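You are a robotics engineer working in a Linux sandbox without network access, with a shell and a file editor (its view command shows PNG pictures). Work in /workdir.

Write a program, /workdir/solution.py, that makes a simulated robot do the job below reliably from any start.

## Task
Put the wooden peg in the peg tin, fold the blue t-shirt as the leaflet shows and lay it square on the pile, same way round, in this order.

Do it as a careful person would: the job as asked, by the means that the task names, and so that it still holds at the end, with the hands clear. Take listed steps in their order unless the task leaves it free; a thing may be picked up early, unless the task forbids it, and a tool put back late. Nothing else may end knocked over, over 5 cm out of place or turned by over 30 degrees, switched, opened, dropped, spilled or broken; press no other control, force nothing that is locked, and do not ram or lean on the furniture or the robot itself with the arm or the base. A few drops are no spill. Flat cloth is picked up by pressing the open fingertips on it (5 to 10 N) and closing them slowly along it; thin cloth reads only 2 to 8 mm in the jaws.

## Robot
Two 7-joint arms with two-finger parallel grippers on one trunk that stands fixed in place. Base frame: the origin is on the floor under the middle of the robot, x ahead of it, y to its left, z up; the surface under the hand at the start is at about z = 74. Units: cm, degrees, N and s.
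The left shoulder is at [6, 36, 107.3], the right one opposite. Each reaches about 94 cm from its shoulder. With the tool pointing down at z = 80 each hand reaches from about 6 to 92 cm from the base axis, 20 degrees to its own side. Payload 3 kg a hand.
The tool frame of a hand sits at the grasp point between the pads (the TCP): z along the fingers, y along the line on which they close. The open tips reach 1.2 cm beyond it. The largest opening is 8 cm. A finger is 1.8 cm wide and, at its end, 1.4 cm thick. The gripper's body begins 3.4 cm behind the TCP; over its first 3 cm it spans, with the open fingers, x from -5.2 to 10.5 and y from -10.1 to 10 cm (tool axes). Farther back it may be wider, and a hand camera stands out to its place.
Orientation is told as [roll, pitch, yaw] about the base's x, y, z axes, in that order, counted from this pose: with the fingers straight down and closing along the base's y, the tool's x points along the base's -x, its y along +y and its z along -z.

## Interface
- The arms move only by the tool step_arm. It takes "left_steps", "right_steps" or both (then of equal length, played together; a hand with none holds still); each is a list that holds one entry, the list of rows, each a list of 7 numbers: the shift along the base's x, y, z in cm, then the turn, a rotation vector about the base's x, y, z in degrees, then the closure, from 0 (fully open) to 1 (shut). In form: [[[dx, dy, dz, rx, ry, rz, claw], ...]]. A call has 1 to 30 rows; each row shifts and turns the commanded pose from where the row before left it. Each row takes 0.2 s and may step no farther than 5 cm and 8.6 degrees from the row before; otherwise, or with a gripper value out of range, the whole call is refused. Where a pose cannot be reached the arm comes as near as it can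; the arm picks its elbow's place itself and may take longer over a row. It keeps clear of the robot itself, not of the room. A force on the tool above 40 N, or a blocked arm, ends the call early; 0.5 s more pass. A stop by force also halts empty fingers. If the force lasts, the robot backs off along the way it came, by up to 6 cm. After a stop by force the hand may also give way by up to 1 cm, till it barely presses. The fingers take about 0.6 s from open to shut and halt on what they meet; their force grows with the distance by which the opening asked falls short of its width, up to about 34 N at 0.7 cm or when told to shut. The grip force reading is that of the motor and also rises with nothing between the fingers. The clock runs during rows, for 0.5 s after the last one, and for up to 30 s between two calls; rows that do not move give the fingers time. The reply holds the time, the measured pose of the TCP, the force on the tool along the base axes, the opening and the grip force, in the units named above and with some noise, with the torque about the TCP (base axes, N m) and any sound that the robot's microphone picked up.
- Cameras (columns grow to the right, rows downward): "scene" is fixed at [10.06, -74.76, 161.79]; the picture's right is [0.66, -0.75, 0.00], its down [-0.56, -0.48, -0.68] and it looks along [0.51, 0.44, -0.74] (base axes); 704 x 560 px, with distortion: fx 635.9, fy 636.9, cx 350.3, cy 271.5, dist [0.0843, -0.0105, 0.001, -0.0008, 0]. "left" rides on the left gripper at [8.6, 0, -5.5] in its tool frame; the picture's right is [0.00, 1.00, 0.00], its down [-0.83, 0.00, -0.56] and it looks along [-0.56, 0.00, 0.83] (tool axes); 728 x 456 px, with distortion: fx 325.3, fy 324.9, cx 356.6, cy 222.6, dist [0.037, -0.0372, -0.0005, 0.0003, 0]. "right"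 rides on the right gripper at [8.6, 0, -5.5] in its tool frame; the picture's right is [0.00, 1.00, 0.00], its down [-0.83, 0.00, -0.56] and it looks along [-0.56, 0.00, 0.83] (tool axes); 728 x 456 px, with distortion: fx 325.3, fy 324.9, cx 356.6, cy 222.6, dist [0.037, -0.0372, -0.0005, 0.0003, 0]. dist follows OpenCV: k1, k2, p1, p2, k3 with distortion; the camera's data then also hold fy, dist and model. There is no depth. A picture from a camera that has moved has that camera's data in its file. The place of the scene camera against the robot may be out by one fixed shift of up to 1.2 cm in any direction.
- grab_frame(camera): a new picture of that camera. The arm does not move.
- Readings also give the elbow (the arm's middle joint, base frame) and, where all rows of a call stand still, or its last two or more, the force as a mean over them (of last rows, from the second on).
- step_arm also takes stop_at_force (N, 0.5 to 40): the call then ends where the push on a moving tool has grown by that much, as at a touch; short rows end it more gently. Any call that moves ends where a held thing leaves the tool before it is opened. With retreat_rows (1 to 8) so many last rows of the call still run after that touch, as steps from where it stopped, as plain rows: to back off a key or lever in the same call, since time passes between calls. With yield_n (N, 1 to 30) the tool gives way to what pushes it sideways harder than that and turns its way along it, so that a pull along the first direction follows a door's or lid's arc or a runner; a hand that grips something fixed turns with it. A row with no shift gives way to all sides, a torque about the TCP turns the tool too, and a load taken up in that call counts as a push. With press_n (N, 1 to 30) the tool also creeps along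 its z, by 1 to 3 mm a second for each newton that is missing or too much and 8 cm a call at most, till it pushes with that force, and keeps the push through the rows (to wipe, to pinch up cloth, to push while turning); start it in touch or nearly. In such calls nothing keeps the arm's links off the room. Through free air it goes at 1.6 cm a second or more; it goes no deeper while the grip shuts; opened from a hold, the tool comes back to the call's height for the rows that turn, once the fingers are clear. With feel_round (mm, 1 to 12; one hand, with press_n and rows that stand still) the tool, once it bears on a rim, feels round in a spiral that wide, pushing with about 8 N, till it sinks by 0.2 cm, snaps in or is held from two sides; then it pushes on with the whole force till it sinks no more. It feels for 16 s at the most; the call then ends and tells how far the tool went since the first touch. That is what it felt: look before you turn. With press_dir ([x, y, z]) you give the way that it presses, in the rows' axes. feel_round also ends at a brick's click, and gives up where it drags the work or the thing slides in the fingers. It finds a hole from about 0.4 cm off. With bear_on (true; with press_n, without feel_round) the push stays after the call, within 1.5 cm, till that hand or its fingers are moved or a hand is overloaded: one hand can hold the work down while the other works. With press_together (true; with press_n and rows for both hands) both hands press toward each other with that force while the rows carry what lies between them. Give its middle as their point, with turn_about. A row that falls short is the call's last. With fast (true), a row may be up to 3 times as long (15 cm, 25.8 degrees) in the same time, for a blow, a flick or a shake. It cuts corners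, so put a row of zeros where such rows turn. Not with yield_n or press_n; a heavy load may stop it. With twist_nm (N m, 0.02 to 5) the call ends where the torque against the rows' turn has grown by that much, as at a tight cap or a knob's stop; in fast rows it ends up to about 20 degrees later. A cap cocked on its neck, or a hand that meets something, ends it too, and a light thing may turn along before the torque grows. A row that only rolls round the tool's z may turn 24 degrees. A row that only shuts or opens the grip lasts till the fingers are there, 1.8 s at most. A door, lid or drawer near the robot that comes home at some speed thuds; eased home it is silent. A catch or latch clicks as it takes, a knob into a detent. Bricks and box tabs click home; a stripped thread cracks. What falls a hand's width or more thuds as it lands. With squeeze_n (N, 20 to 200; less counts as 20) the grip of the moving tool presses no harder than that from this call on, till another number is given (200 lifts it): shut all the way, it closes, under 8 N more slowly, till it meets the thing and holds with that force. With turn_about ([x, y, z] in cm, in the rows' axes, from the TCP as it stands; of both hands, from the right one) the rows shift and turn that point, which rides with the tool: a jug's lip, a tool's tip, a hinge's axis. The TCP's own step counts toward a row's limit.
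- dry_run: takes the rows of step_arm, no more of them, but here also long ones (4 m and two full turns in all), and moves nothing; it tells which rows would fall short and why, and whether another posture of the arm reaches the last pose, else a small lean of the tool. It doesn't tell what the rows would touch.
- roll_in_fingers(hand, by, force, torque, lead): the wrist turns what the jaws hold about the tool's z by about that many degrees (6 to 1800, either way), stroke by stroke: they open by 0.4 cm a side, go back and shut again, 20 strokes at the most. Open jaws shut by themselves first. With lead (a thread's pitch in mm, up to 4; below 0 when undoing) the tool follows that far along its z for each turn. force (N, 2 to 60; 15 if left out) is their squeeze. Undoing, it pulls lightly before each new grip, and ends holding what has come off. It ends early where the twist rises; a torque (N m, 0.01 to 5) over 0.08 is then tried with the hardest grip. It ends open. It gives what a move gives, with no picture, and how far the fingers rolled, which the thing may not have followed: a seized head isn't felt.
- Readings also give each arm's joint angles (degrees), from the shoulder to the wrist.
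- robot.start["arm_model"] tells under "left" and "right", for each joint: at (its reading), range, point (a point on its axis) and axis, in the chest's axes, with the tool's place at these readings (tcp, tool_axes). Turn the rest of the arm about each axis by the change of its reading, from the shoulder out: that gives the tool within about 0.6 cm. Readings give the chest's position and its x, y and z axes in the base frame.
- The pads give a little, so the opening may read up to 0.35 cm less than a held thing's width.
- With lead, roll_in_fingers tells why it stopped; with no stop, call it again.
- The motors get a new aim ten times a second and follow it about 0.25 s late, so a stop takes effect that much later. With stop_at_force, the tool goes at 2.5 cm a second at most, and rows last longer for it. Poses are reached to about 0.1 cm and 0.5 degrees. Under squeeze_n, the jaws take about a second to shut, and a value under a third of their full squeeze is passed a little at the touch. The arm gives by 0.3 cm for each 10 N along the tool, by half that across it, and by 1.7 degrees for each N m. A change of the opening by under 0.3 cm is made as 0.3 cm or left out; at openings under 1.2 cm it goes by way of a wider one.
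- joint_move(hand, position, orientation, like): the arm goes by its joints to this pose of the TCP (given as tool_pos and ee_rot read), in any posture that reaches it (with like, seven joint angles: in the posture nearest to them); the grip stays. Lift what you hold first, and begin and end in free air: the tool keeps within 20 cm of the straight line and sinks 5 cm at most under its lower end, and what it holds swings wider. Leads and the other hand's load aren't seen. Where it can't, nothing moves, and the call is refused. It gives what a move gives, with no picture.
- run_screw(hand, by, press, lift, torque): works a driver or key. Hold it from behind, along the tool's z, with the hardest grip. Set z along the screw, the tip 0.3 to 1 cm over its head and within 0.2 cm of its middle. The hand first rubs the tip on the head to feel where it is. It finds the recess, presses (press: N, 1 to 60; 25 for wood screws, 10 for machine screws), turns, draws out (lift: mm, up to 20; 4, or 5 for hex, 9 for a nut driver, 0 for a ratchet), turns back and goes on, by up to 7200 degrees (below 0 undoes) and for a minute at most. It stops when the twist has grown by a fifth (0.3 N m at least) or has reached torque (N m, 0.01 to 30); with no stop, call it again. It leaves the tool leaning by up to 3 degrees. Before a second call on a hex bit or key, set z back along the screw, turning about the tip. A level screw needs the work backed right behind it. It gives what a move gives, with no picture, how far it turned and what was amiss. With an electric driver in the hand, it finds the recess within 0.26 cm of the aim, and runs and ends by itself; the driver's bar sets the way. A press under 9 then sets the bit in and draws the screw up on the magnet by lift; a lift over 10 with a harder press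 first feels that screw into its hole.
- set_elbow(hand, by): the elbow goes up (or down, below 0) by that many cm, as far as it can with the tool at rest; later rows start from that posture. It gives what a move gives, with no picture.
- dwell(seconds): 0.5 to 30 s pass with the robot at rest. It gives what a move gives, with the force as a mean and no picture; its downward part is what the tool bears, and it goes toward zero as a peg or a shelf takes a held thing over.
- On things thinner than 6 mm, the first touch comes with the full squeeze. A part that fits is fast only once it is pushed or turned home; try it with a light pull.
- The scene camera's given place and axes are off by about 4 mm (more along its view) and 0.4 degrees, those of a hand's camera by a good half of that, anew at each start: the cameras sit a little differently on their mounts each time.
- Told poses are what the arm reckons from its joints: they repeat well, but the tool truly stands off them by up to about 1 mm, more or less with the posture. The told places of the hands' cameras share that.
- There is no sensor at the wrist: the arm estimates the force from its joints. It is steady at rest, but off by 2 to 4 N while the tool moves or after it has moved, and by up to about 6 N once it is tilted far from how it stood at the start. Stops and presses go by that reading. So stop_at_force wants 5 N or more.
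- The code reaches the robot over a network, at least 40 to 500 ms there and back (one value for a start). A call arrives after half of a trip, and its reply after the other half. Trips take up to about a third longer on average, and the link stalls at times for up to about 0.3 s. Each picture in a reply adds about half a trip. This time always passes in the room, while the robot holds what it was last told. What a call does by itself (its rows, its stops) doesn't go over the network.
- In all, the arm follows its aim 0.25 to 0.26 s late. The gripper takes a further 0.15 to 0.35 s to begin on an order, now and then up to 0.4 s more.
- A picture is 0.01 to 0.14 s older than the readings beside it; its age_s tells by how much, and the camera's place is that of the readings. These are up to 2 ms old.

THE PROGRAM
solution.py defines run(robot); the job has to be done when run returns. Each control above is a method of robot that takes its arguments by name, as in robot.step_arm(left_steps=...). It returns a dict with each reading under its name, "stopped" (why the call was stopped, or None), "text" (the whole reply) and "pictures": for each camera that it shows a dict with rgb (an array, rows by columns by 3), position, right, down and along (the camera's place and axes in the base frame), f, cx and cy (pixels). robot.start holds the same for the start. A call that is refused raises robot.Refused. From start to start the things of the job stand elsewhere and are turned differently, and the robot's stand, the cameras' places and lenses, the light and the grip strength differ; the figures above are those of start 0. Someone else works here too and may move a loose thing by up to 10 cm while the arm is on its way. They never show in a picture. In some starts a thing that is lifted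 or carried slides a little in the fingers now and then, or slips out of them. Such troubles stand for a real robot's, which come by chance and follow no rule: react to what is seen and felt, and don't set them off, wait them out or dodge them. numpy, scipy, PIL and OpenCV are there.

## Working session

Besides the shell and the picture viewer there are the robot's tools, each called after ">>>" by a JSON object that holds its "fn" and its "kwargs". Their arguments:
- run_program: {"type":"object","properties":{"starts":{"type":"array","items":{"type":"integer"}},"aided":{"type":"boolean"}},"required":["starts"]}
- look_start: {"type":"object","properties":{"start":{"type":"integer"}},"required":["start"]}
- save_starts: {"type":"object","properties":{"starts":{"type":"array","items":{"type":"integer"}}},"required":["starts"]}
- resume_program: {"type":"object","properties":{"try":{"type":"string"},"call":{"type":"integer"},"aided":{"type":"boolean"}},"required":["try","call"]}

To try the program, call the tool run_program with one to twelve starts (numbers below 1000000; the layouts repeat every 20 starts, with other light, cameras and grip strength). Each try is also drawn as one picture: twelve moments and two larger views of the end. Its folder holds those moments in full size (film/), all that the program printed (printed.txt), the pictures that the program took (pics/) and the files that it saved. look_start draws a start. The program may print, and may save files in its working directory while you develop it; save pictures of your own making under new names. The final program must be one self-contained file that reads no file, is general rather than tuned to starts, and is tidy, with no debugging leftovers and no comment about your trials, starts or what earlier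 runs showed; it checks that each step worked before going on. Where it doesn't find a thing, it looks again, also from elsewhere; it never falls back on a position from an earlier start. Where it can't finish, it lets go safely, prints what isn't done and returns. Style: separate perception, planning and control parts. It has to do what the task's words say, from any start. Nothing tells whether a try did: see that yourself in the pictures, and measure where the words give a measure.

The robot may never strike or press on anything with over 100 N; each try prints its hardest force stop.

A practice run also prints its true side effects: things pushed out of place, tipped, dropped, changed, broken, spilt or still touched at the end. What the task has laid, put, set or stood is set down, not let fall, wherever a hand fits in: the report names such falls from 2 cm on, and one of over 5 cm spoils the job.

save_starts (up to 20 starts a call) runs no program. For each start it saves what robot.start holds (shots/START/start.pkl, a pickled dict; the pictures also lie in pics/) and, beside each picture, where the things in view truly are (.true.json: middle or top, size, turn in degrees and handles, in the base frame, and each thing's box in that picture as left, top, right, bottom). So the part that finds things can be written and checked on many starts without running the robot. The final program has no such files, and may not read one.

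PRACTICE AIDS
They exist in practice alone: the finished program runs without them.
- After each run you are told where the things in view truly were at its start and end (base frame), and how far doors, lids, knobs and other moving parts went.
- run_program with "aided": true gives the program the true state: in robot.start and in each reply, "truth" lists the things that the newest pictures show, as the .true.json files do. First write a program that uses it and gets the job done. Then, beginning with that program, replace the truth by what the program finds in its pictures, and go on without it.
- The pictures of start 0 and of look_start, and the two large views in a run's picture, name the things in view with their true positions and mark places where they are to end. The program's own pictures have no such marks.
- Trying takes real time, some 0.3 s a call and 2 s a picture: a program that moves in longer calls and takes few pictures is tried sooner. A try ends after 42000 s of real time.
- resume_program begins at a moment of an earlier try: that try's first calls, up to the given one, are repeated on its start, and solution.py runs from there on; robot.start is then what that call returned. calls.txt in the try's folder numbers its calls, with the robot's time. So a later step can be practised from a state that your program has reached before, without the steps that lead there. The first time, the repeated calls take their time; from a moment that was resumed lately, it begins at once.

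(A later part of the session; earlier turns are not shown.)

View /workdir/tmp/m.png

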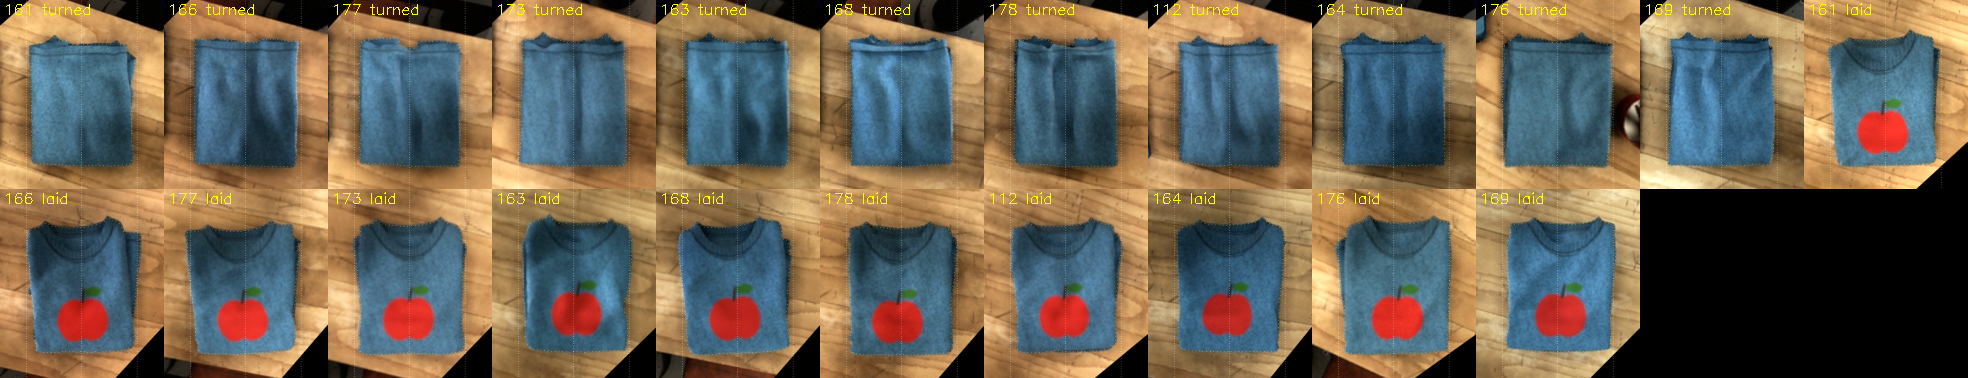

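```bash
cd /workdir; wc -l src/*.py dev/*.py; cat src/a_geom.py src/c_plan.py
```

```text
   136 src/a_geom.py
   356 src/b_see.py
   435 src/c_plan.py
   143 src/d_ctl.py
   368 src/e_job.py
    13 dev/corners.py
    56 dev/debug.py
    27 dev/e1.py
    41 dev/e2.py
    32 dev/e3.py
     5 dev/ed.py
    45 dev/flip1.py
    66 dev/flip2.py
    69 dev/flip3.py
    15 dev/grid.py
    70 dev/lib0.py
    13 dev/mont.py
    71 dev/peg1.py
    14 dev/skew.py
    22 dev/t_in.py
    17 dev/t_leaf.py
    14 dev/t_peg.py
    18 dev/t_peg2.py
    28 dev/t_plan.py
    23 dev/t_see.py
    24 dev/t_tin.py
    20 dev/t_tin2.py
     4 dev/variants.py
    26 dev/vis.py
  2171 total
"""Put the peg in its tin, fold the t-shirt as the leaflet shows and lay it on the pile.

A limp shirt only stays square in two hands, and the left hand doesn't reach the pile. So the
pile is slid toward the middle to take the shirt and is then slid back to where it stood.

Units are cm, degrees and N, in the robot's base frame. The file has five parts:
geometry, perception, planning, control and the job itself.
"""
from dataclasses import dataclass, replace

import cv2
import numpy as np
from scipy.interpolate import BPoly
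from scipy.optimize import minimize
from scipy.spatial.transform import Rotation

LEFT, RIGHT = HANDS = ("left", "right")
SIDE_OF = {LEFT: 1, RIGHT: -1}
SHOULDER = {LEFT: np.array([6.0, 36.0, 107.3]), RIGHT: np.array([6.0, -36.0, 107.3])}
TABLE_Z = 74.0
MAX_GAP = 8.0
TIP_REACH = 1.2  # how far the fingertips stand beyond the TCP
TIN_RADIUS, TIN_HEIGHT = 4.2, 5.0
PEG_LENGTH, PEG_RADIUS = 8.2, 0.8
PILE_HEIGHT = 4.2
FOLDED_WIDTH, FOLDED_LENGTH = 18.0, 22.0  # from the leaflet


class JobError(Exception):
    """A step could not be done."""


class NotSeen(JobError):
    """A picture doesn't show what was looked for."""


# ---------------------------------------------------------------- geometry

def heading(angle):
    """The horizontal unit vector at this angle from the base's x."""
    return np.array([np.cos(np.radians(angle)), np.sin(np.radians(angle))])


def bearing(vector):
    return float(np.degrees(np.arctan2(vector[1], vector[0])))


def wrap(angle, period=360.0):
    return (angle + period / 2) % period - period / 2


def distance(p, q):
    return float(np.linalg.norm(p - q))


def parts(count):
    """Even steps from just after 0 to 1."""
    return np.arange(1, count + 1) / count


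def above(xy, height):
    """The point at this height over the table."""
    return np.array([xy[0], xy[1], TABLE_Z + height])


def attitude(yaw, lean=(0.0, 0.0)):
    """Fingers down at this yaw, with the hand leant toward `lean` by its length in degrees."""
    return (Rotation.from_rotvec([-lean[1], lean[0], 0.0], degrees=True)
            * Rotation.from_rotvec([0.0, 0.0, yaw], degrees=True))


@dataclass(frozen=True)
class Frame:
    """Axes on the table: `a` runs along the angle, `b` to the left of it."""
    origin: np.ndarray
    angle: float

    @property
    def axes(self):
        cos, sin = heading(self.angle)
        return np.array([[cos, sin], [-sin, cos]])

    def vector(self, a, b):
        return np.array([a, b]) @ self.axes

    def point(self, a, b):
        return self.origin + self.vector(a, b)

    def local(self, xy):
        return (xy - self.origin) @ self.axes.T

    def world(self, ab):
        return self.origin + np.asarray(ab) @ self.axes

    def moved(self, a, b, turn=0.0):
        return Frame(self.point(a, b), self.angle + turn)

    def toward(self, other, part):
        return Frame(self.origin + part * (other.origin - self.origin),
                     self.angle + part * (other.angle - self.angle))

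    def swung(self, length, turn):
        """The axes after they have gone this far to their left, on an arc."""
        return self.moved(*length * np.sinc(turn / 360) * heading(90 + turn / 2), turn)


@dataclass(frozen=True)
class Pose:
    """A hand's place, given by the point between its fingertips; no gap keeps the grip."""
    tip: np.ndarray
    rot: Rotation
    gap: float = None

    @property
    def tcp(self):
        return self.tip + self.rot.apply([0.0, 0.0, TIP_REACH])

    @property
    def height(self):
        return self.tip[2] - TABLE_Z

    def shifted(self, xy=(0.0, 0.0), up=0.0):
        return replace(self, tip=self.tip + [xy[0], xy[1], up])

    def at_height(self, height):
        return replace(self, tip=above(self.tip, height))

    def opened(self, gap):
        return replace(self, gap=gap)

    def carried(self, old, new):
        """The pose that stands to the axes `new` as this one stands to `old`."""
        return replace(self, tip=above(new.world(old.local(self.tip[:2])), self.height),
                       rot=attitude(new.angle - old.angle) * self.rot)


# ---------------------------------------------------------------- planning

V = dict(bite=2.9, lean=3.5, f=9.1, cuff_in=2.0, cuff_more=-1.2, cuff_back=-0.2, end_h=1.5, force=8.0,
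         rel_gap=2.5, rel_len=3.0, hem_bite=2.3, hem_lean=8.0, hem_short=2.8, hem_h=2.2,
         hrel_gap=2.5, hrel_len=3.5, pk_bite=3.3, pk_lean=6.0, lay_from=15.5, lay_reach=12.0, lay_edge=13.0, lay_edge_h=16.5, lay_mid=3.0, lay_mid_h=8.5, lay_in=4.2, lay_h=2.0, lay_lean=0.0, lay_swing=11.0,
         lay_gap=3.5, lay_up=0.7, lay_len=4.0)

SPARE = 2.0  # the room to spare that plans aim for
PARK = Pose(above((40.0, 42.0), 25.0), attitude(0.0), MAX_GAP)
# Balls that cover a hand, its camera and its wrist: place from the fingertips, and radius.
HAND_BALLS = np.array([[0.0, -7.5, 6.5, 2.7], [0.0, -2.5, 6.5, 2.7], [0.0, 2.5, 6.5, 2.7],
                       [0.0, 7.5, 6.5, 2.7], [-8.4, 0.0, 7.0, 2.5], [0.0, 0.0, 20.0, 6.5]])


def wrist(hand, pose):
    """The top of the hand, and the wrist's pivot, which lies beside it toward the shoulder."""
    axis = pose.rot.apply([0.0, 0.0, 1.0])
    top = pose.tip + 21.9 * axis
    inward = np.cross(axis, np.cross(SHOULDER[hand] - top, axis))
    return top, top + 8.8 * inward / np.linalg.norm(inward)


def reach_margin(hand, pose):
    """How far the wrist is from the arm's full stretch and from its tightest bend."""
    span = distance(wrist(hand, pose)[1], SHOULDER[hand])
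    return min(span - 22.5, 71.5 - span)


def crossing_margin(poses):
    """How far the left wrist stays from the right arm, where it reaches across in front of it."""
    top = wrist(LEFT, poses[LEFT])[0]
    return min(distance(top, SHOULDER[RIGHT]) - 21.0,
               distance(top, wrist(RIGHT, poses[RIGHT])[1]) - 16.5)


@dataclass(frozen=True)
class Room:
    """What the hands and the cloth have to keep clear of."""
    tin: np.ndarray
    leaflet: np.ndarray  # the near left corner of its ground
    front: float         # from this x on there is known to be table

    def from_tin(self, points):
        return np.linalg.norm(points[:, :2] - self.tin, axis=1) - TIN_RADIUS

    def from_leaflet(self, points, heights=0.0):
        """The leaflet stands like a tent, so its face recedes with the height."""
        return np.maximum(self.leaflet[0] + 0.35 * heights - points[:, 0],
                          points[:, 1] - self.leaflet[1])

    def cloth_margins(self, outline):
        return [self.from_tin(outline).min(), self.from_leaflet(outline).min(),
                outline[:, 0].min() - self.front + SPARE]

    def hand_margins(self, hand, pose):
        balls, radii = pose.tip + pose.rot.apply(HAND_BALLS[:, :3]), HAND_BALLS[:, 3]
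        heights = balls[:, 2] - TABLE_Z
        over_tin = heights - TIN_HEIGHT - 2 * PEG_RADIUS
        from_other_base = np.linalg.norm(balls[:, :2] - SHOULDER[hand][:2] * [1, -1], axis=1) - 9.8
        return [reach_margin(hand, pose), np.min(from_other_base - radii),
                np.min(self.from_leaflet(balls, heights) - radii),
                np.min(np.maximum(self.from_tin(balls), over_tin) - radii)]


def best_choice(margins, effort, starts, steps):
    """The values that leave room to spare in all margins for the least effort."""
    def cost(values):
        return np.sum(np.minimum(np.array(margins(values)) - SPARE, 0.0) ** 2) + effort(values)

    simplex = np.vstack([np.zeros(len(steps)), np.diag(steps)])
    best = min((minimize(cost, start, method="Nelder-Mead",
                         options=dict(initial_simplex=start + simplex, xatol=0.4, fatol=0.02)).x
                for start in starts), key=cost)
    note("choice", np.round(best, 1), "worst margin %.1f #%d" % (min(margins(best)), np.argmin(margins(best))))
    return best


def azimuth(hand, xy):
    return bearing(xy - SHOULDER[hand][:2])


def turn_between(hand, start, goal):
    """The rotation vector between two poses, the way round that doesn't wind the wrist up."""
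    twists = [wrap(bearing(pose.rot.apply([1.0, 0.0, 0.0])) - azimuth(hand, pose.tip[:2]))
              for pose in (start, goal)]
    turn = (goal.rot * start.rot.inv()).as_rotvec(degrees=True)
    if abs(turn[2]) > 60.0 and abs(twists[1] - twists[0] - turn[2]) > 180.0:
        return turn * (1 - 360.0 / np.linalg.norm(turn))
    return turn


def viewing_pose(hand, centre, height, yaw=0.0):
    """The pose in which a hand's camera looks down on a point, or the nearest within reach."""
    rot = attitude(yaw, 20.0 * heading(yaw))
    camera = above(centre - 0.14 * height * heading(yaw), height)
    ideal = Pose(camera - rot.apply([-8.6, 0.0, 5.5 + TIP_REACH]), rot)
    poses = [ideal.shifted(shift * heading(azimuth(hand, ideal.tip[:2])))
             for shift in sorted(range(-25, 10), key=abs)]
    return max(poses, key=lambda pose: min(reach_margin(hand, pose), 1.0))


# The peg is as long as the tin is wide. It is taken with the hand leant one way and put in with
# the hand leant the other way, so that it stands aslant on the tin's floor when it is let go.
PEG_SLANT = 50.0
PEG_GRIP_OFFSET = 1.4
PEG_GAP = 3.8
# Points of the palm and of the outsides of the fingers, as places from the fingertips.
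HAND_UNDERSIDE = np.array(
    [(x, y, 4.6) for x in (-2.5, 0.0, 2.5) for y in np.linspace(-10.4, 10.4, 21)]
    + [(x, side * (PEG_GAP / 2 + 1.4), 0.5) for x in (-0.9, 0.9) for side in (-1, 1)])


@dataclass(frozen=True)
class PegGrip:
    hand: str
    lean: float

    def pick(self, peg, tin):
        """The pose astride the peg, rolled and shifted aside as far as it takes to clear the tin."""
        outward = azimuth(self.hand, peg.origin)
        along = Frame(peg.origin, outward + wrap(peg.angle - outward, 180.0))
        leant = attitude(along.angle, along.vector(self.lean, 0.0))
        away = -np.sign(along.local(tin)[1])

        def clearance(pose):
            points = pose.tip + pose.rot.apply(HAND_UNDERSIDE) - above(tin, TIN_HEIGHT)
            beside = np.linalg.norm(points[:, :2], axis=1) - TIN_RADIUS - 0.3
            return min(np.maximum(beside, points[:, 2]).min(), 0.25)

        return max((Pose(above(along.point(PEG_GRIP_OFFSET, away * shift), 0.45 + 0.04 * roll),
                         attitude(0.0, along.vector(0.0, away * roll)) * leant, PEG_GAP)
                    for shift in (0.0, 0.4, 0.8, 1.2) for roll in range(0, 21, 2)), key=clearance)

    def yaw_at(self, tin):
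        return azimuth(self.hand, tin) - 90.0 * SIDE_OF[self.hand]

    def hover(self, tin):
        """The pose over the tin from which the camera sees its rim past the peg."""
        along = Frame(tin, self.yaw_at(tin))
        return Pose(above(along.point(2.5, 0.0), 11.5), attitude(along.angle, along.vector(-14.0, 0.0)))

    def put(self, tin, drawn_back):
        """The pose with the peg's end on the tin's floor by its wall, or drawn back along the peg."""
        along = Frame(tin, self.yaw_at(tin))
        run, rise = (PEG_LENGTH / 2 + PEG_GRIP_OFFSET + drawn_back) * heading(PEG_SLANT)
        return Pose(above(along.point(run - 2.5, 0.0), 0.55 + rise),
                    attitude(along.angle, along.vector(self.lean - PEG_SLANT, 0.0)))


def laying_back_path(astride):
    """An arc about the peg's free end, which lays it flat even if it hangs from the fingers."""
    outward = heading(bearing(astride.rot.apply([1.0, 0.0, 0.0])))
    radius = PEG_LENGTH / 2 + PEG_GRIP_OFFSET
    return [astride.opened(0.0).shifted(radius * (cos - 1) * outward, radius * sin)
            for cos, sin in map(heading, (75.0, 50.0, 25.0, 0.0))]


def plan_peg_grip(peg, tin):
    """The first grip with which a hand reaches both things."""
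    return max((PegGrip(hand, lean) for hand in HANDS for lean in (22.0, 12.0)), key=lambda grip: min(
        1.0, *(reach_margin(grip.hand, pose) for pose in (grip.pick(peg, tin), grip.put(tin, 0.0)))))


@dataclass(frozen=True)
class Pinch:
    """A grip on a cloth's edge: one finger on the cloth, the other on the table beside it."""
    edge: np.ndarray  # the point of the edge that is taken
    outward: float    # the direction from the cloth over that edge
    bite: float       # how much cloth goes between the fingers
    thickness: float  # how high the cloth lies there
    rot: Rotation

    @property
    def gap(self):
        return self.bite + 0.8

    @property
    def least_gap(self):
        """What the shut fingers read at least, when they have all the layers."""
        return 0.06 + 0.15 * self.thickness

    @property
    def held(self):
        """The point of the cloth that ends at the fingertips."""
        return self.edge - self.bite * heading(self.outward)

    def pose(self, clearance):
        middle = self.held + heading(self.outward) * self.gap / 2
        return Pose(above(middle, self.thickness + clearance), self.rot, self.gap)


def side_pinches(shirt, side):
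    """The left hand takes the side seam by the hem, the right the cuff, where they lie out."""
    edges = {}
    if shirt.extent(side, (0.0, 0.3)) > V["f"] + 2.0:
        edges[LEFT] = 2.5, shirt.side_edge(side, (0.03, 0.25))
    if shirt.extent(side, (0.55, 1.0)) > V["f"] + 2.5:
        tip, cuff = shirt.cuff(side)
        edges[RIGHT] = tip - V["cuff_in"], cuff
    pinches = {}
    for hand, (a, edge) in edges.items():
        yaw = shirt.frame.angle + edge.angle
        outward = yaw + 90 * side
        pinches[hand] = Pinch(shirt.frame.point(a, edge.at(a)), outward, V["bite"], 0.4,
                              attitude(yaw, V["lean"] * heading(outward)))
    return pinches


def side_fold_paths(frame, pinches, side):
    """Arches that take the pinched edges to their mirror images in the crease."""
    crease = side * V["f"]
    paths = {}
    for hand, pinch in pinches.items():
        a, b = frame.local(pinch.held)
        slant = wrap(pinch.outward - 90 - frame.angle, 180.0)
        more, back = (V["cuff_more"], V["cuff_back"]) if hand == RIGHT else (0, 0)
        paths[hand] = []
        for part in parts(12):
            cos, sin = heading(180 * part)
            tip = above(frame.point(a - back * part, crease + (b - crease) * cos - side * more * part),
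                        0.3 + 0.8 * abs(b - crease) * sin + (V["end_h"] - 0.3) * part)
            lean = V["lean"] * (1 - part) * heading(pinch.outward)
            paths[hand].append(Pose(tip, attitude(frame.angle + slant * cos, lean)))
    return paths


def side_fold_poses(shirt, side):
    """The hands' poses at the beginning and at the end of a side fold."""
    pinches = side_pinches(shirt, side)
    paths = side_fold_paths(shirt.frame, pinches, side)
    return [(hand, pose) for hand in pinches for pose in (
        pinches[hand].pose(0.0), paths[hand][-1].shifted(shirt.frame.vector(0.0, -3.0 * side)))]


def first_side(room, shirt):
    """The left side goes in first, unless the hands have no room there."""
    return max((1, -1), key=lambda side: min(
        0.5, *(min(room.hand_margins(*pose)) for pose in side_fold_poses(shirt, side))))


PAIR_SPREAD = 6.3  # from a folded shirt's axis to each of two hands that hold one edge of it


def pair_pose(hand, frame, height, lean, splay=(12.0, 12.0)):
    """One of two hands back to back across the axes, leant apart to make room for the wrists."""
    side = SIDE_OF[hand]
    return Pose(above(frame.point(0.0, side * PAIR_SPREAD), height),
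                attitude(frame.angle - 90 * side,
                         frame.vector(lean, side * splay[HANDS.index(hand)])))


def hem_pinches(strip):
    poses = {hand: pair_pose(hand, strip.frame, 0.0, -V["hem_lean"]) for hand in HANDS}
    return {hand: Pinch(pose.tip[:2], strip.frame.angle + 180, V["hem_bite"], 1.2, pose.rot)
            for hand, pose in poses.items()}


def hem_fold_paths(strip, pinches, draw):
    """The hands draw the strip toward the robot by `draw`, then take its hem to the collar."""
    start = np.mean([strip.frame.local(pinch.held)[0] for pinch in pinches.values()])
    radius = (strip.length - V["hem_short"] - start) / 2
    stations = [(start - draw * part, 1.2, -V["hem_lean"]) for part in parts(1 + int(draw / 1.5))]
    for part in parts(18):
        cos, sin = heading(180 * part)
        stations.append((start - draw + radius * (1 - cos),
                         0.5 + 0.75 * radius * sin ** 1.3 + (V["hem_h"] - 0.5) * part,
                         -V["hem_lean"] * (1 - part)))
    return {hand: [pair_pose(hand, strip.frame.moved(a, 0.0), height, lean)
                   for a, height, lean in stations] for hand in HANDS}


def sliding_poses(shirt, side):
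    """Where the hands press to slide a shirt: on its folded side, or on both if `side` is 0."""
    return {hand: Pose(above(shirt.frame.point(a, 4.5 * side), 0.9), attitude(shirt.frame.angle),
                       2.0 if side else MAX_GAP)
            for hand, a in ((LEFT, 3.5), (RIGHT, shirt.length - 8.5))}


def place_for_side_fold(room, shirt, side):
    """Where a shirt with the other side folded in should lie for this side to be folded."""
    sliding = sliding_poses(shirt, -side)
    poses = side_fold_poses(shirt, side) + list(sliding.items())
    outline = shirt.points[::20]

    def margins(move):
        place = shirt.frame.moved(*move)
        found = room.cloth_margins(place.world(outline))
        for hand, pose in poses:
            found += room.hand_margins(hand, pose.carried(shirt.frame, place))
        for pose in sliding.values():  # the spread side can be pulled along, but not pushed
            shift = pose.carried(shirt.frame, place).tip - pose.tip
            found.append(SPARE - shift[:2] @ shirt.frame.vector(0.0, 2.0 * side))
        return found

    return shirt.frame.moved(*best_choice(margins, sliding_effort, [np.zeros(3)], (3, -5 * side, 4)))


def sliding_effort(move):
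    return 0.002 * float(np.dot(move, move))


def place_for_hem_fold(room, strip):
    """Where the strip should lie for its hem to be taken, and how far it is then drawn in."""
    pinches = hem_pinches(strip)
    paths = hem_fold_paths(strip, pinches, 0.0)
    before = [(hand, pinch.pose(3.0)) for hand, pinch in pinches.items()]
    before += sliding_poses(strip, 0).items()
    after = [(hand, pose) for hand, path in paths.items()
             for pose in (path[2], path[-1].shifted(strip.frame.vector(V["hrel_len"], 0.0)))]
    outline = strip.points[::20]

    def margins(values):
        place = strip.frame.moved(*values[:3])
        found = room.cloth_margins(place.world(outline))
        for frame, poses in ((place, before), (place.moved(-abs(values[3]), 0.0), after)):
            for hand, pose in poses:
                found += room.hand_margins(hand, pose.carried(strip.frame, frame))
        return found

    best = best_choice(margins, lambda values: sliding_effort(values[:3]) + 0.05 * abs(values[3]),
                       [np.zeros(4)], (4, 5, 4, 3))
    return strip.frame.moved(*best[:3]), abs(best[3])


def folded_ground(middle):
    """Points that cover a folded shirt whose middle lies in these axes."""
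    span = np.linspace(-0.52, 0.52, 7)
    return middle.world([(a * FOLDED_LENGTH, b * FOLDED_WIDTH) for a in span for b in span])


HANG = 21.0  # the height of the fingertips at which a packet held by its fold just hangs free
OVER_PILE = HANG + PILE_HEIGHT + 0.6


def packet_pose(hand, frame, height, lean):
    """Both hands lean to the left, which keeps the left arm away from the right shoulder."""
    return pair_pose(hand, frame, height, lean, splay=(19.0, 8.5))


def packet_pinches(fold):
    """Both hands on the packet's fold, where the axes `fold` point out over it."""
    poses = {hand: packet_pose(hand, fold, 0.0, V["pk_lean"]) for hand in HANDS}
    return {hand: Pinch(pose.tip[:2], fold.angle, V["pk_bite"], 2.4, pose.rot)
            for hand, pose in poses.items()}


def lifted(fold, part):
    """The axes under the held fold, on its way up."""
    return fold.moved(-V["pk_bite"] - 0.45 * HANG * part ** 1.5, 0.0)


def lifting_paths(fold):
    return {hand: [packet_pose(hand, lifted(fold, part), 0.6 + (OVER_PILE - 0.6) * part,
                               V["pk_lean"] * (1 - part)) for part in parts(8)] for hand in HANDS}


def laying_stations():
    """Place from the pile's middle, height and lean of the hands as they lay the packet down.

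    Its free end first hangs down behind the pile and is then drawn over the edge, so that it trails.
    """
    return np.array([(V["lay_from"], OVER_PILE, -V["lay_reach"]),
                     (V["lay_edge"], PILE_HEIGHT + V["lay_edge_h"], -V["lay_reach"]),
                     (V["lay_mid"], PILE_HEIGHT + V["lay_mid_h"], -V["lay_reach"]),
                     (V["lay_in"] - FOLDED_LENGTH / 2, PILE_HEIGHT + V["lay_h"], -V["lay_lean"])])


def laying_paths(fold, pile):
    """Over to the collar of the pile (its middle's axes), then down and back to its fold."""
    stations = laying_stations()
    beyond, height, lean = stations[0]
    eased = parts(14) - np.sin(2 * np.pi * parts(14)) / (2 * np.pi)
    way = [(lifted(fold, 1.0).toward(pile.moved(beyond, 0.0), part), height, lean * part)
           for part in eased]
    for start, end in zip(stations, stations[1:]):
        for part in parts(1 + int(distance(start[:2], end[:2]) / 2.2)):
            a, height, lean = start + part * (end - start)
            way.append((pile.moved(a, 0.0), height, lean))
    return {hand: [packet_pose(hand, *place) for place in way] for hand in HANDS}


def pushing_pose(pile, side, stand_off=0.0):
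    """The open fingertips low against one side of the pile; on its left the hand leans away."""
    tip = above(pile.point(0.0, side * (FOLDED_WIDTH / 2 + 1.0 + stand_off)), 0.6)
    return Pose(tip, attitude(pile.angle + 90, pile.vector(0.0, 27.0 * (side > 0))), MAX_GAP)


def pushing_way(start, goal, side):
    """Places on a smooth curve that the pile can follow when it is pushed from one side."""
    lead = -side * distance(start.origin, goal.origin) / 3
    curve = BPoly(np.array([[start.origin], [start.point(0.0, lead)],
                            [goal.point(0.0, -lead)], [goal.origin]]), [0.0, 1.0])
    return [Frame(curve(part), wrap(bearing(curve(part, 1)) + 90 * side))
            for part in np.linspace(0, 1, 13)]


@dataclass(frozen=True)
class Meeting:
    """Places for the pile and for the packet beside it, within reach of both hands."""
    pile: Frame
    packet: Frame


def plan_meeting(room, home):
    def meeting_at(length, turn, stagger):
        pile = home.swung(length, turn)
        return Meeting(pile, pile.moved(stagger, FOLDED_WIDTH + 4.5))

    def margins(values):
        meeting = meeting_at(*values)
        pile, packet, (length, turn, _) = meeting.pile, meeting.packet, values
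        found = [SPARE + length - 25.0 * abs(np.radians(turn)), SPARE + (25.0 - abs(pile.angle)) / 3]
        for frame in (home.swung(length / 2, turn / 2), pile, pile.moved(6.0, 0.0), packet):
            found += room.cloth_margins(folded_ground(frame))
        for frame, a, height, lean in ((packet, FOLDED_LENGTH / 2, 4.0, V["pk_lean"]),
                                       (pile, *laying_stations()[0]), (pile, *laying_stations()[-1]),
                                       (pile, -FOLDED_LENGTH / 2, 13.0, V["lay_swing"] - V["lay_lean"])):
            poses = {hand: packet_pose(hand, frame.moved(a, 0.0), height, lean) for hand in HANDS}
            found.append(crossing_margin(poses))
            for hand, pose in poses.items():
                found += room.hand_margins(hand, pose)
        return found

    return meeting_at(*best_choice(
        margins, lambda values: 0.03 * values[0] + 0.0003 * values[1] ** 2 + 0.004 * values[2] ** 2,
        [np.array([20.0, angle - home.angle, 0.0]) for angle in (0.0, 15.0, 30.0)], (5, 10, 4)))


def turning_place(room, near):
    """The nearest place at which the packet has room to be turned round."""
    rim = np.hypot(FOLDED_WIDTH, FOLDED_LENGTH) / 2 * heading(np.arange(0, 360, 15)).T
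    return near + best_choice(lambda shift: room.cloth_margins(near + shift + rim),
                              sliding_effort, [np.zeros(2)], (2, -2))
```

```bash
cd /workdir; cat src/d_ctl.py dev/debug.py dev/variants.py dev/mk.sh dev/ed.py
```

```text
# ----------------------------------------------------------------- control

ATTEMPTS = 3


class Arms:
    """Moves the hands and keeps the newest readings."""

    MAX_ROWS = 30
    EMPTY_GAP = 0.1  # shut fingers that read less hold nothing

    def __init__(self, robot):
        self.robot = robot
        self.readings = dict(robot.start)
        self.asked_gap = {hand: self.gap(hand) if self.gap(hand) > 1.8 else 0.0 for hand in HANDS}

    def gap(self, hand):
        return min(float(self.readings[hand + "_finger_gap"]), MAX_GAP)

    def holds(self, hand):
        return self.asked_gap[hand] == 0.0 and self.gap(hand) > self.EMPTY_GAP

    def pose(self, hand):
        rot = Rotation.from_euler("xyz", self.readings[hand + "_ee_rot"], degrees=True)
        return Pose(self.readings[hand + "_tool_pos"] - rot.apply([0.0, 0.0, TIP_REACH]), rot)

    def picture(self, hand):
        picture = self.robot.grab_frame(camera=hand)["pictures"][hand]
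        return {**picture, "rgb": np.ascontiguousarray(picture["rgb"], np.uint8),
                "gap": self.gap(hand)}

    def send(self, rows, **options):
        """Plays rows of (shift, turn, gap) for each hand; returns why it was stopped, if it was."""
        for first in range(0, len(next(iter(rows.values()))), self.MAX_ROWS):
            steps = {}
            for hand, all_rows in rows.items():
                part = all_rows[first:first + self.MAX_ROWS]
                steps[hand + "_steps"] = [[[float(x) for x in (*shift, *turn, 1 - gap / MAX_GAP)]
                                           for shift, turn, gap in part]]
                self.asked_gap[hand] = part[-1][2]
            reply = self.robot.step_arm(**steps, **options)
            self.readings.update(reply)
            if reply["stopped"]:
                return reply["stopped"]
        return None

    def rows_along(self, paths, step, turn=8.0):
        """Rows that take each hand through its poses, the hands keeping in step."""
        here = {hand: self.pose(hand).opened(self.asked_gap[hand]) for hand in paths}
        rows = {hand: [] for hand in paths}
        for poses in zip(*paths.values()):
            legs = {}
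            for hand, pose in zip(paths, poses):
                pose = pose.opened(here[hand].gap if pose.gap is None else pose.gap)
                legs[hand] = pose.tcp - here[hand].tcp, turn_between(hand, here[hand], pose), pose.gap
                here[hand] = pose
            count = 1 + int(max(max(np.linalg.norm(shift) / step, np.linalg.norm(spin) / turn)
                                for shift, spin, _ in legs.values()))
            for hand, (shift, spin, gap) in legs.items():
                rows[hand] += [(shift / count, spin / count, gap)] * count
        return rows

    def check_arrived(self, paths):
        for hand, path in paths.items():
            if distance(self.pose(hand).tip, path[-1].tip) > 1.5:
                raise JobError(f"the {hand} hand didn't get where it was sent")

    def follow(self, paths, step=4.8):
        """Takes each hand through its list of poses."""
        stopped = self.send(self.rows_along(paths, step))
        if stopped:
            raise JobError(stopped)
        self.check_arrived(paths)

    def carry(self, paths, step=4.8):
        """Follows paths with something in each hand; ends with False where that slips out."""
        stopped = self.send(self.rows_along(paths, step))
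        if not all(self.holds(hand) for hand in paths):
            return False
        if stopped:
            raise JobError(stopped)
        self.check_arrived(paths)
        return True

    def progress(self, paths):
        """The index of the poses that the hands are nearest to."""
        return int(np.argmin(np.sum([[distance(self.pose(hand).tip, pose.tip) for pose in path]
                                     for hand, path in paths.items()], axis=0)))

    def feel_along(self, paths, force, step=1.0):
        """Follows paths slowly; stops, and returns True, where a hand meets this force."""
        return bool(self.send(self.rows_along(paths, step), stop_at_force=force))

    def press_along(self, paths, force, step, turn):
        """Follows paths at the hands' present height, pressing down with this force."""
        level = {hand: [pose.at_height(self.pose(hand).height) for pose in path]
                 for hand, path in paths.items()}
        self.send(self.rows_along(level, step, turn), press_n=force)
        self.check_arrived(level)

    def set_gap(self, hands, gap):
        self.send({hand: [(np.zeros(3), np.zeros(3), gap)] for hand in hands})

    def press(self, hands, force, rows=5):
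        """Lets the fingertips creep down till they press with this force."""
        self.send({hand: [(np.zeros(3), np.zeros(3), self.asked_gap[hand])] * rows
                   for hand in hands}, press_n=force)

    def pinch(self, pinches, force):
        """Sweeps each outer finger up to the inner one, which stays pressed on the cloth."""
        for _ in range(ATTEMPTS):
            count = 1 + int(max(self.gap(hand) for hand in pinches) / 0.5)
            rows = {}
            for hand, pinch in pinches.items():
                gap = self.gap(hand)
                shift = np.append(-heading(pinch.outward) * (gap - 0.4) / 2 / count, 0.0)
                rows[hand] = [(shift, np.zeros(3), gap * (1 - part)) for part in parts(count)]
                rows[hand] += [(np.zeros(3), np.zeros(3), 0.0)] * 2
            if not self.send(rows, press_n=force):
                return

    def let_go(self, hands, gap, onward, rise=0.0, swing=0.0):
        """Opens and strokes onward, which lays the pinched edge flat, then lifts the hands.

        With a swing, in degrees, the wrists stay behind while the fingertips go on.
        """
        self.set_gap(hands, gap)
        back = -swing * heading(bearing(onward))
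        self.follow({hand: [
            replace(pose.shifted(onward * part, up), rot=attitude(0.0, back * part) * pose.rot)
            for part, up in ((0.33, rise), (0.67, rise), (1.0, rise), (1.0, 4.0), (1.0, 8.0))]
            for hand, pose in zip(hands, map(self.pose, hands))})

    def stand_down(self):
        """Sets down what the hands hold, opens them and lifts them clear."""
        holding = [hand for hand in HANDS if self.holds(hand)]
        if holding:
            self.feel_along({hand: [self.pose(hand).at_height(1.0)] for hand in holding}, 6.0)
            self.set_gap(holding, 2.5)
        self.send({hand: [(np.array([0.0, 0.0, 3.0]), np.zeros(3), self.asked_gap[hand])] * 4
                   for hand in HANDS})




# ======== development only
import traceback, pickle
_log = open("log.txt", "w")
_shots = []
def note(*a):
    print(*a, file=_log, flush=True)
def snap(arms, *cams):
    for c in cams:
        _shots.append(0)
        cv2.imwrite("s%02d_%s.jpg" % (len(_shots), c), np.asarray(arms.robot.grab_frame(camera=c)["pictures"][c]["rgb"])[:, :, ::-1])
_n = [0]
def show(name, picture, g, height):
    L = g.length
    ar, br = ((-5, 50), (-28, 28)) if L > 32 else ((-5, 29), (-17, 17))
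    v = TopView(picture, g.frame.moved(np.mean(ar), 0), ((ar[1] - ar[0]) / 2, br[1]), height, (br[1] - br[0]) / 480)
    v.corner = np.array([ar[0], br[0]])
    im = v.rgb.copy()
    for p in ((g.points - v.corner) / v.pixel).round().astype(int)[::6]: cv2.circle(im, (int(p[0]), int(p[1])), 0, (255, 255, 0))
    for b in (-9.3, 0, 9.3):
        y = int((b - br[0]) / v.pixel); im[y, ::6] = 255
    im = np.ascontiguousarray(im.transpose(1, 0, 2)[::-1, ::-1, ::-1])
    _n[0] += 1
    cv2.imwrite("o%02d_%s.jpg" % (_n[0], name), im)
    try:
        part = (0.08, 0.5) if name in ("flat", "side", "slid") else (0.1, 0.85)
        l, r = g.side_edge(1, part), g.side_edge(-1, part)
        note("SHOW", name, np.round(g.frame.origin, 2), "ang %.1f len %.2f left %.2f..%.2f right %.2f..%.2f ext %.1f %.1f a0 %.1f hemang %.1f" % (g.frame.angle, L, l.at(0), l.at(L), r.at(0), r.at(L), g.extent(1), g.extent(-1), g.lower_edge().offset, g.lower_edge().angle))
    except JobError as e: note("SHOW", name, e)
_send = Arms.send
def _logged(self, rows, **o):
    s = _send(self, rows, **o); r = self.readings
    who = [f.name for f in traceback.extract_stack()[-4:-1]]
    note("t=%.1f" % r["t"], "/".join(who), *["| %s %s %s F%s gap %.2f gf %.0f q%s" % (h[0], np.round(self.pose(h).tip, 1).tolist(), np.round(r[h + "_ee_rot"]).astype(int).tolist(), np.round(r[h + "_wrist_force"]).astype(int).tolist(), r[h + "_finger_gap"], r[h + "_finger_force"], np.round(r[h + "_joint angles"]).astype(int).tolist()) for h in rows])
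    extra = [l for l in r["text"].split("\n") if not l.startswith(("t:", "left_", "right_", "chest", "head pan", "stops so far", "left joints", "right joints"))]
    if extra: note("   !!", extra)
    return s
Arms.send = _logged
_pic = Arms.picture
def _picture(self, hand):
    r = self.robot.grab_frame(camera=hand); p = r["pictures"][hand]
    for t in r.get("truth", []):
        if "shirt" in t["name"] and "leaf" not in t["name"] and p["position"][2] > 100: note("   truth", {k: v for k, v in t.items() if k in ("centre", "yaw", "top_z", "own_corners", "neck")})
    return {**p, "rgb": np.ascontiguousarray(p["rgb"], np.uint8), "gap": self.gap(hand)}
Arms.picture = _picture
_run = run
def run(robot):
    k = int(np.argmin(np.linalg.norm(np.array(LAYOUTS) - robot.start["left_tool_pos"], axis=1)))
    if "V" in globals(): V.update(VARIANTS.get(k, {}))
    note("layout", k, VARIANTS.get(k, {}))
    try:
        _run(robot)
    except Exception as e:
        note(traceback.format_exc()); print("EXC", repr(e)[:200])
LAYOUTS = [[53.71, 21.25, 106.46], [65.1, 24.63, 108.18], [58.1, 10.08, 106.42], [60.4, 19.41, 106.03], [47.91, 20.92, 102.74], [64.3, 21.6, 98.8], [55.73, 21.79, 102.31], [48.54, 18.94, 102.86], [56.2, 10.97, 101.72], [55.15, 2.65, 105.81], [66.42, 15.63, 99.95], [58.82, 16.59, 103.92], [53.23, 19.14, 107.93], [57.97, 21.5, 103.43], [53.1, 26.42, 107.01], [58.02, 30.55, 106.04], [51.61, 11.82, 102.71], [57.65, 26.66, 104.2], [51.66, 21.54, 100.9], [55.59, 16.95, 98.35]]
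_C = [dict(), dict(lay_from=16.5, lay_edge=15.0, lay_edge_h=15.5, lay_mid=4.0, lay_mid_h=6.0), dict(lay_from=15.5, lay_edge=11.0, lay_edge_h=17.0, lay_mid=2.0, lay_mid_h=9.0, lay_reach=20.0)]
_B = [dict(), dict(hem_short=2.4, hrel_len=4.5, hem_h=2.0)]
_K = (1, 3, 4, 6, 8, 16, 17, 18, 19, 13, 12, 9)
VARIANTS = {k: {**_C[i % 3], **_B[i % 2]} for i, k in enumerate(_K)}
cd /workdir; cat src/*.py dev/debug.py dev/variants.py > solution.py; python3 -m py_compile solution.py; date
def sub(f,a,b,n=1):
    s=open(f).read(); assert s.count(a)>=1,(f,a); open(f,'w').write(s.replace(a,b) if n==0 else s.replace(a,b,n))
def between(f,a,b,new):
    s=open(f).read(); i=s.index(a); j=s.index(b,i) if b else len(s); open(f,'w').write(s[:i]+new+s[j:])
A,B,C,D,E=['/workdir/src/'+n+'.py' for n in 'a_geom b_see c_plan d_ctl e_job'.split()]
```

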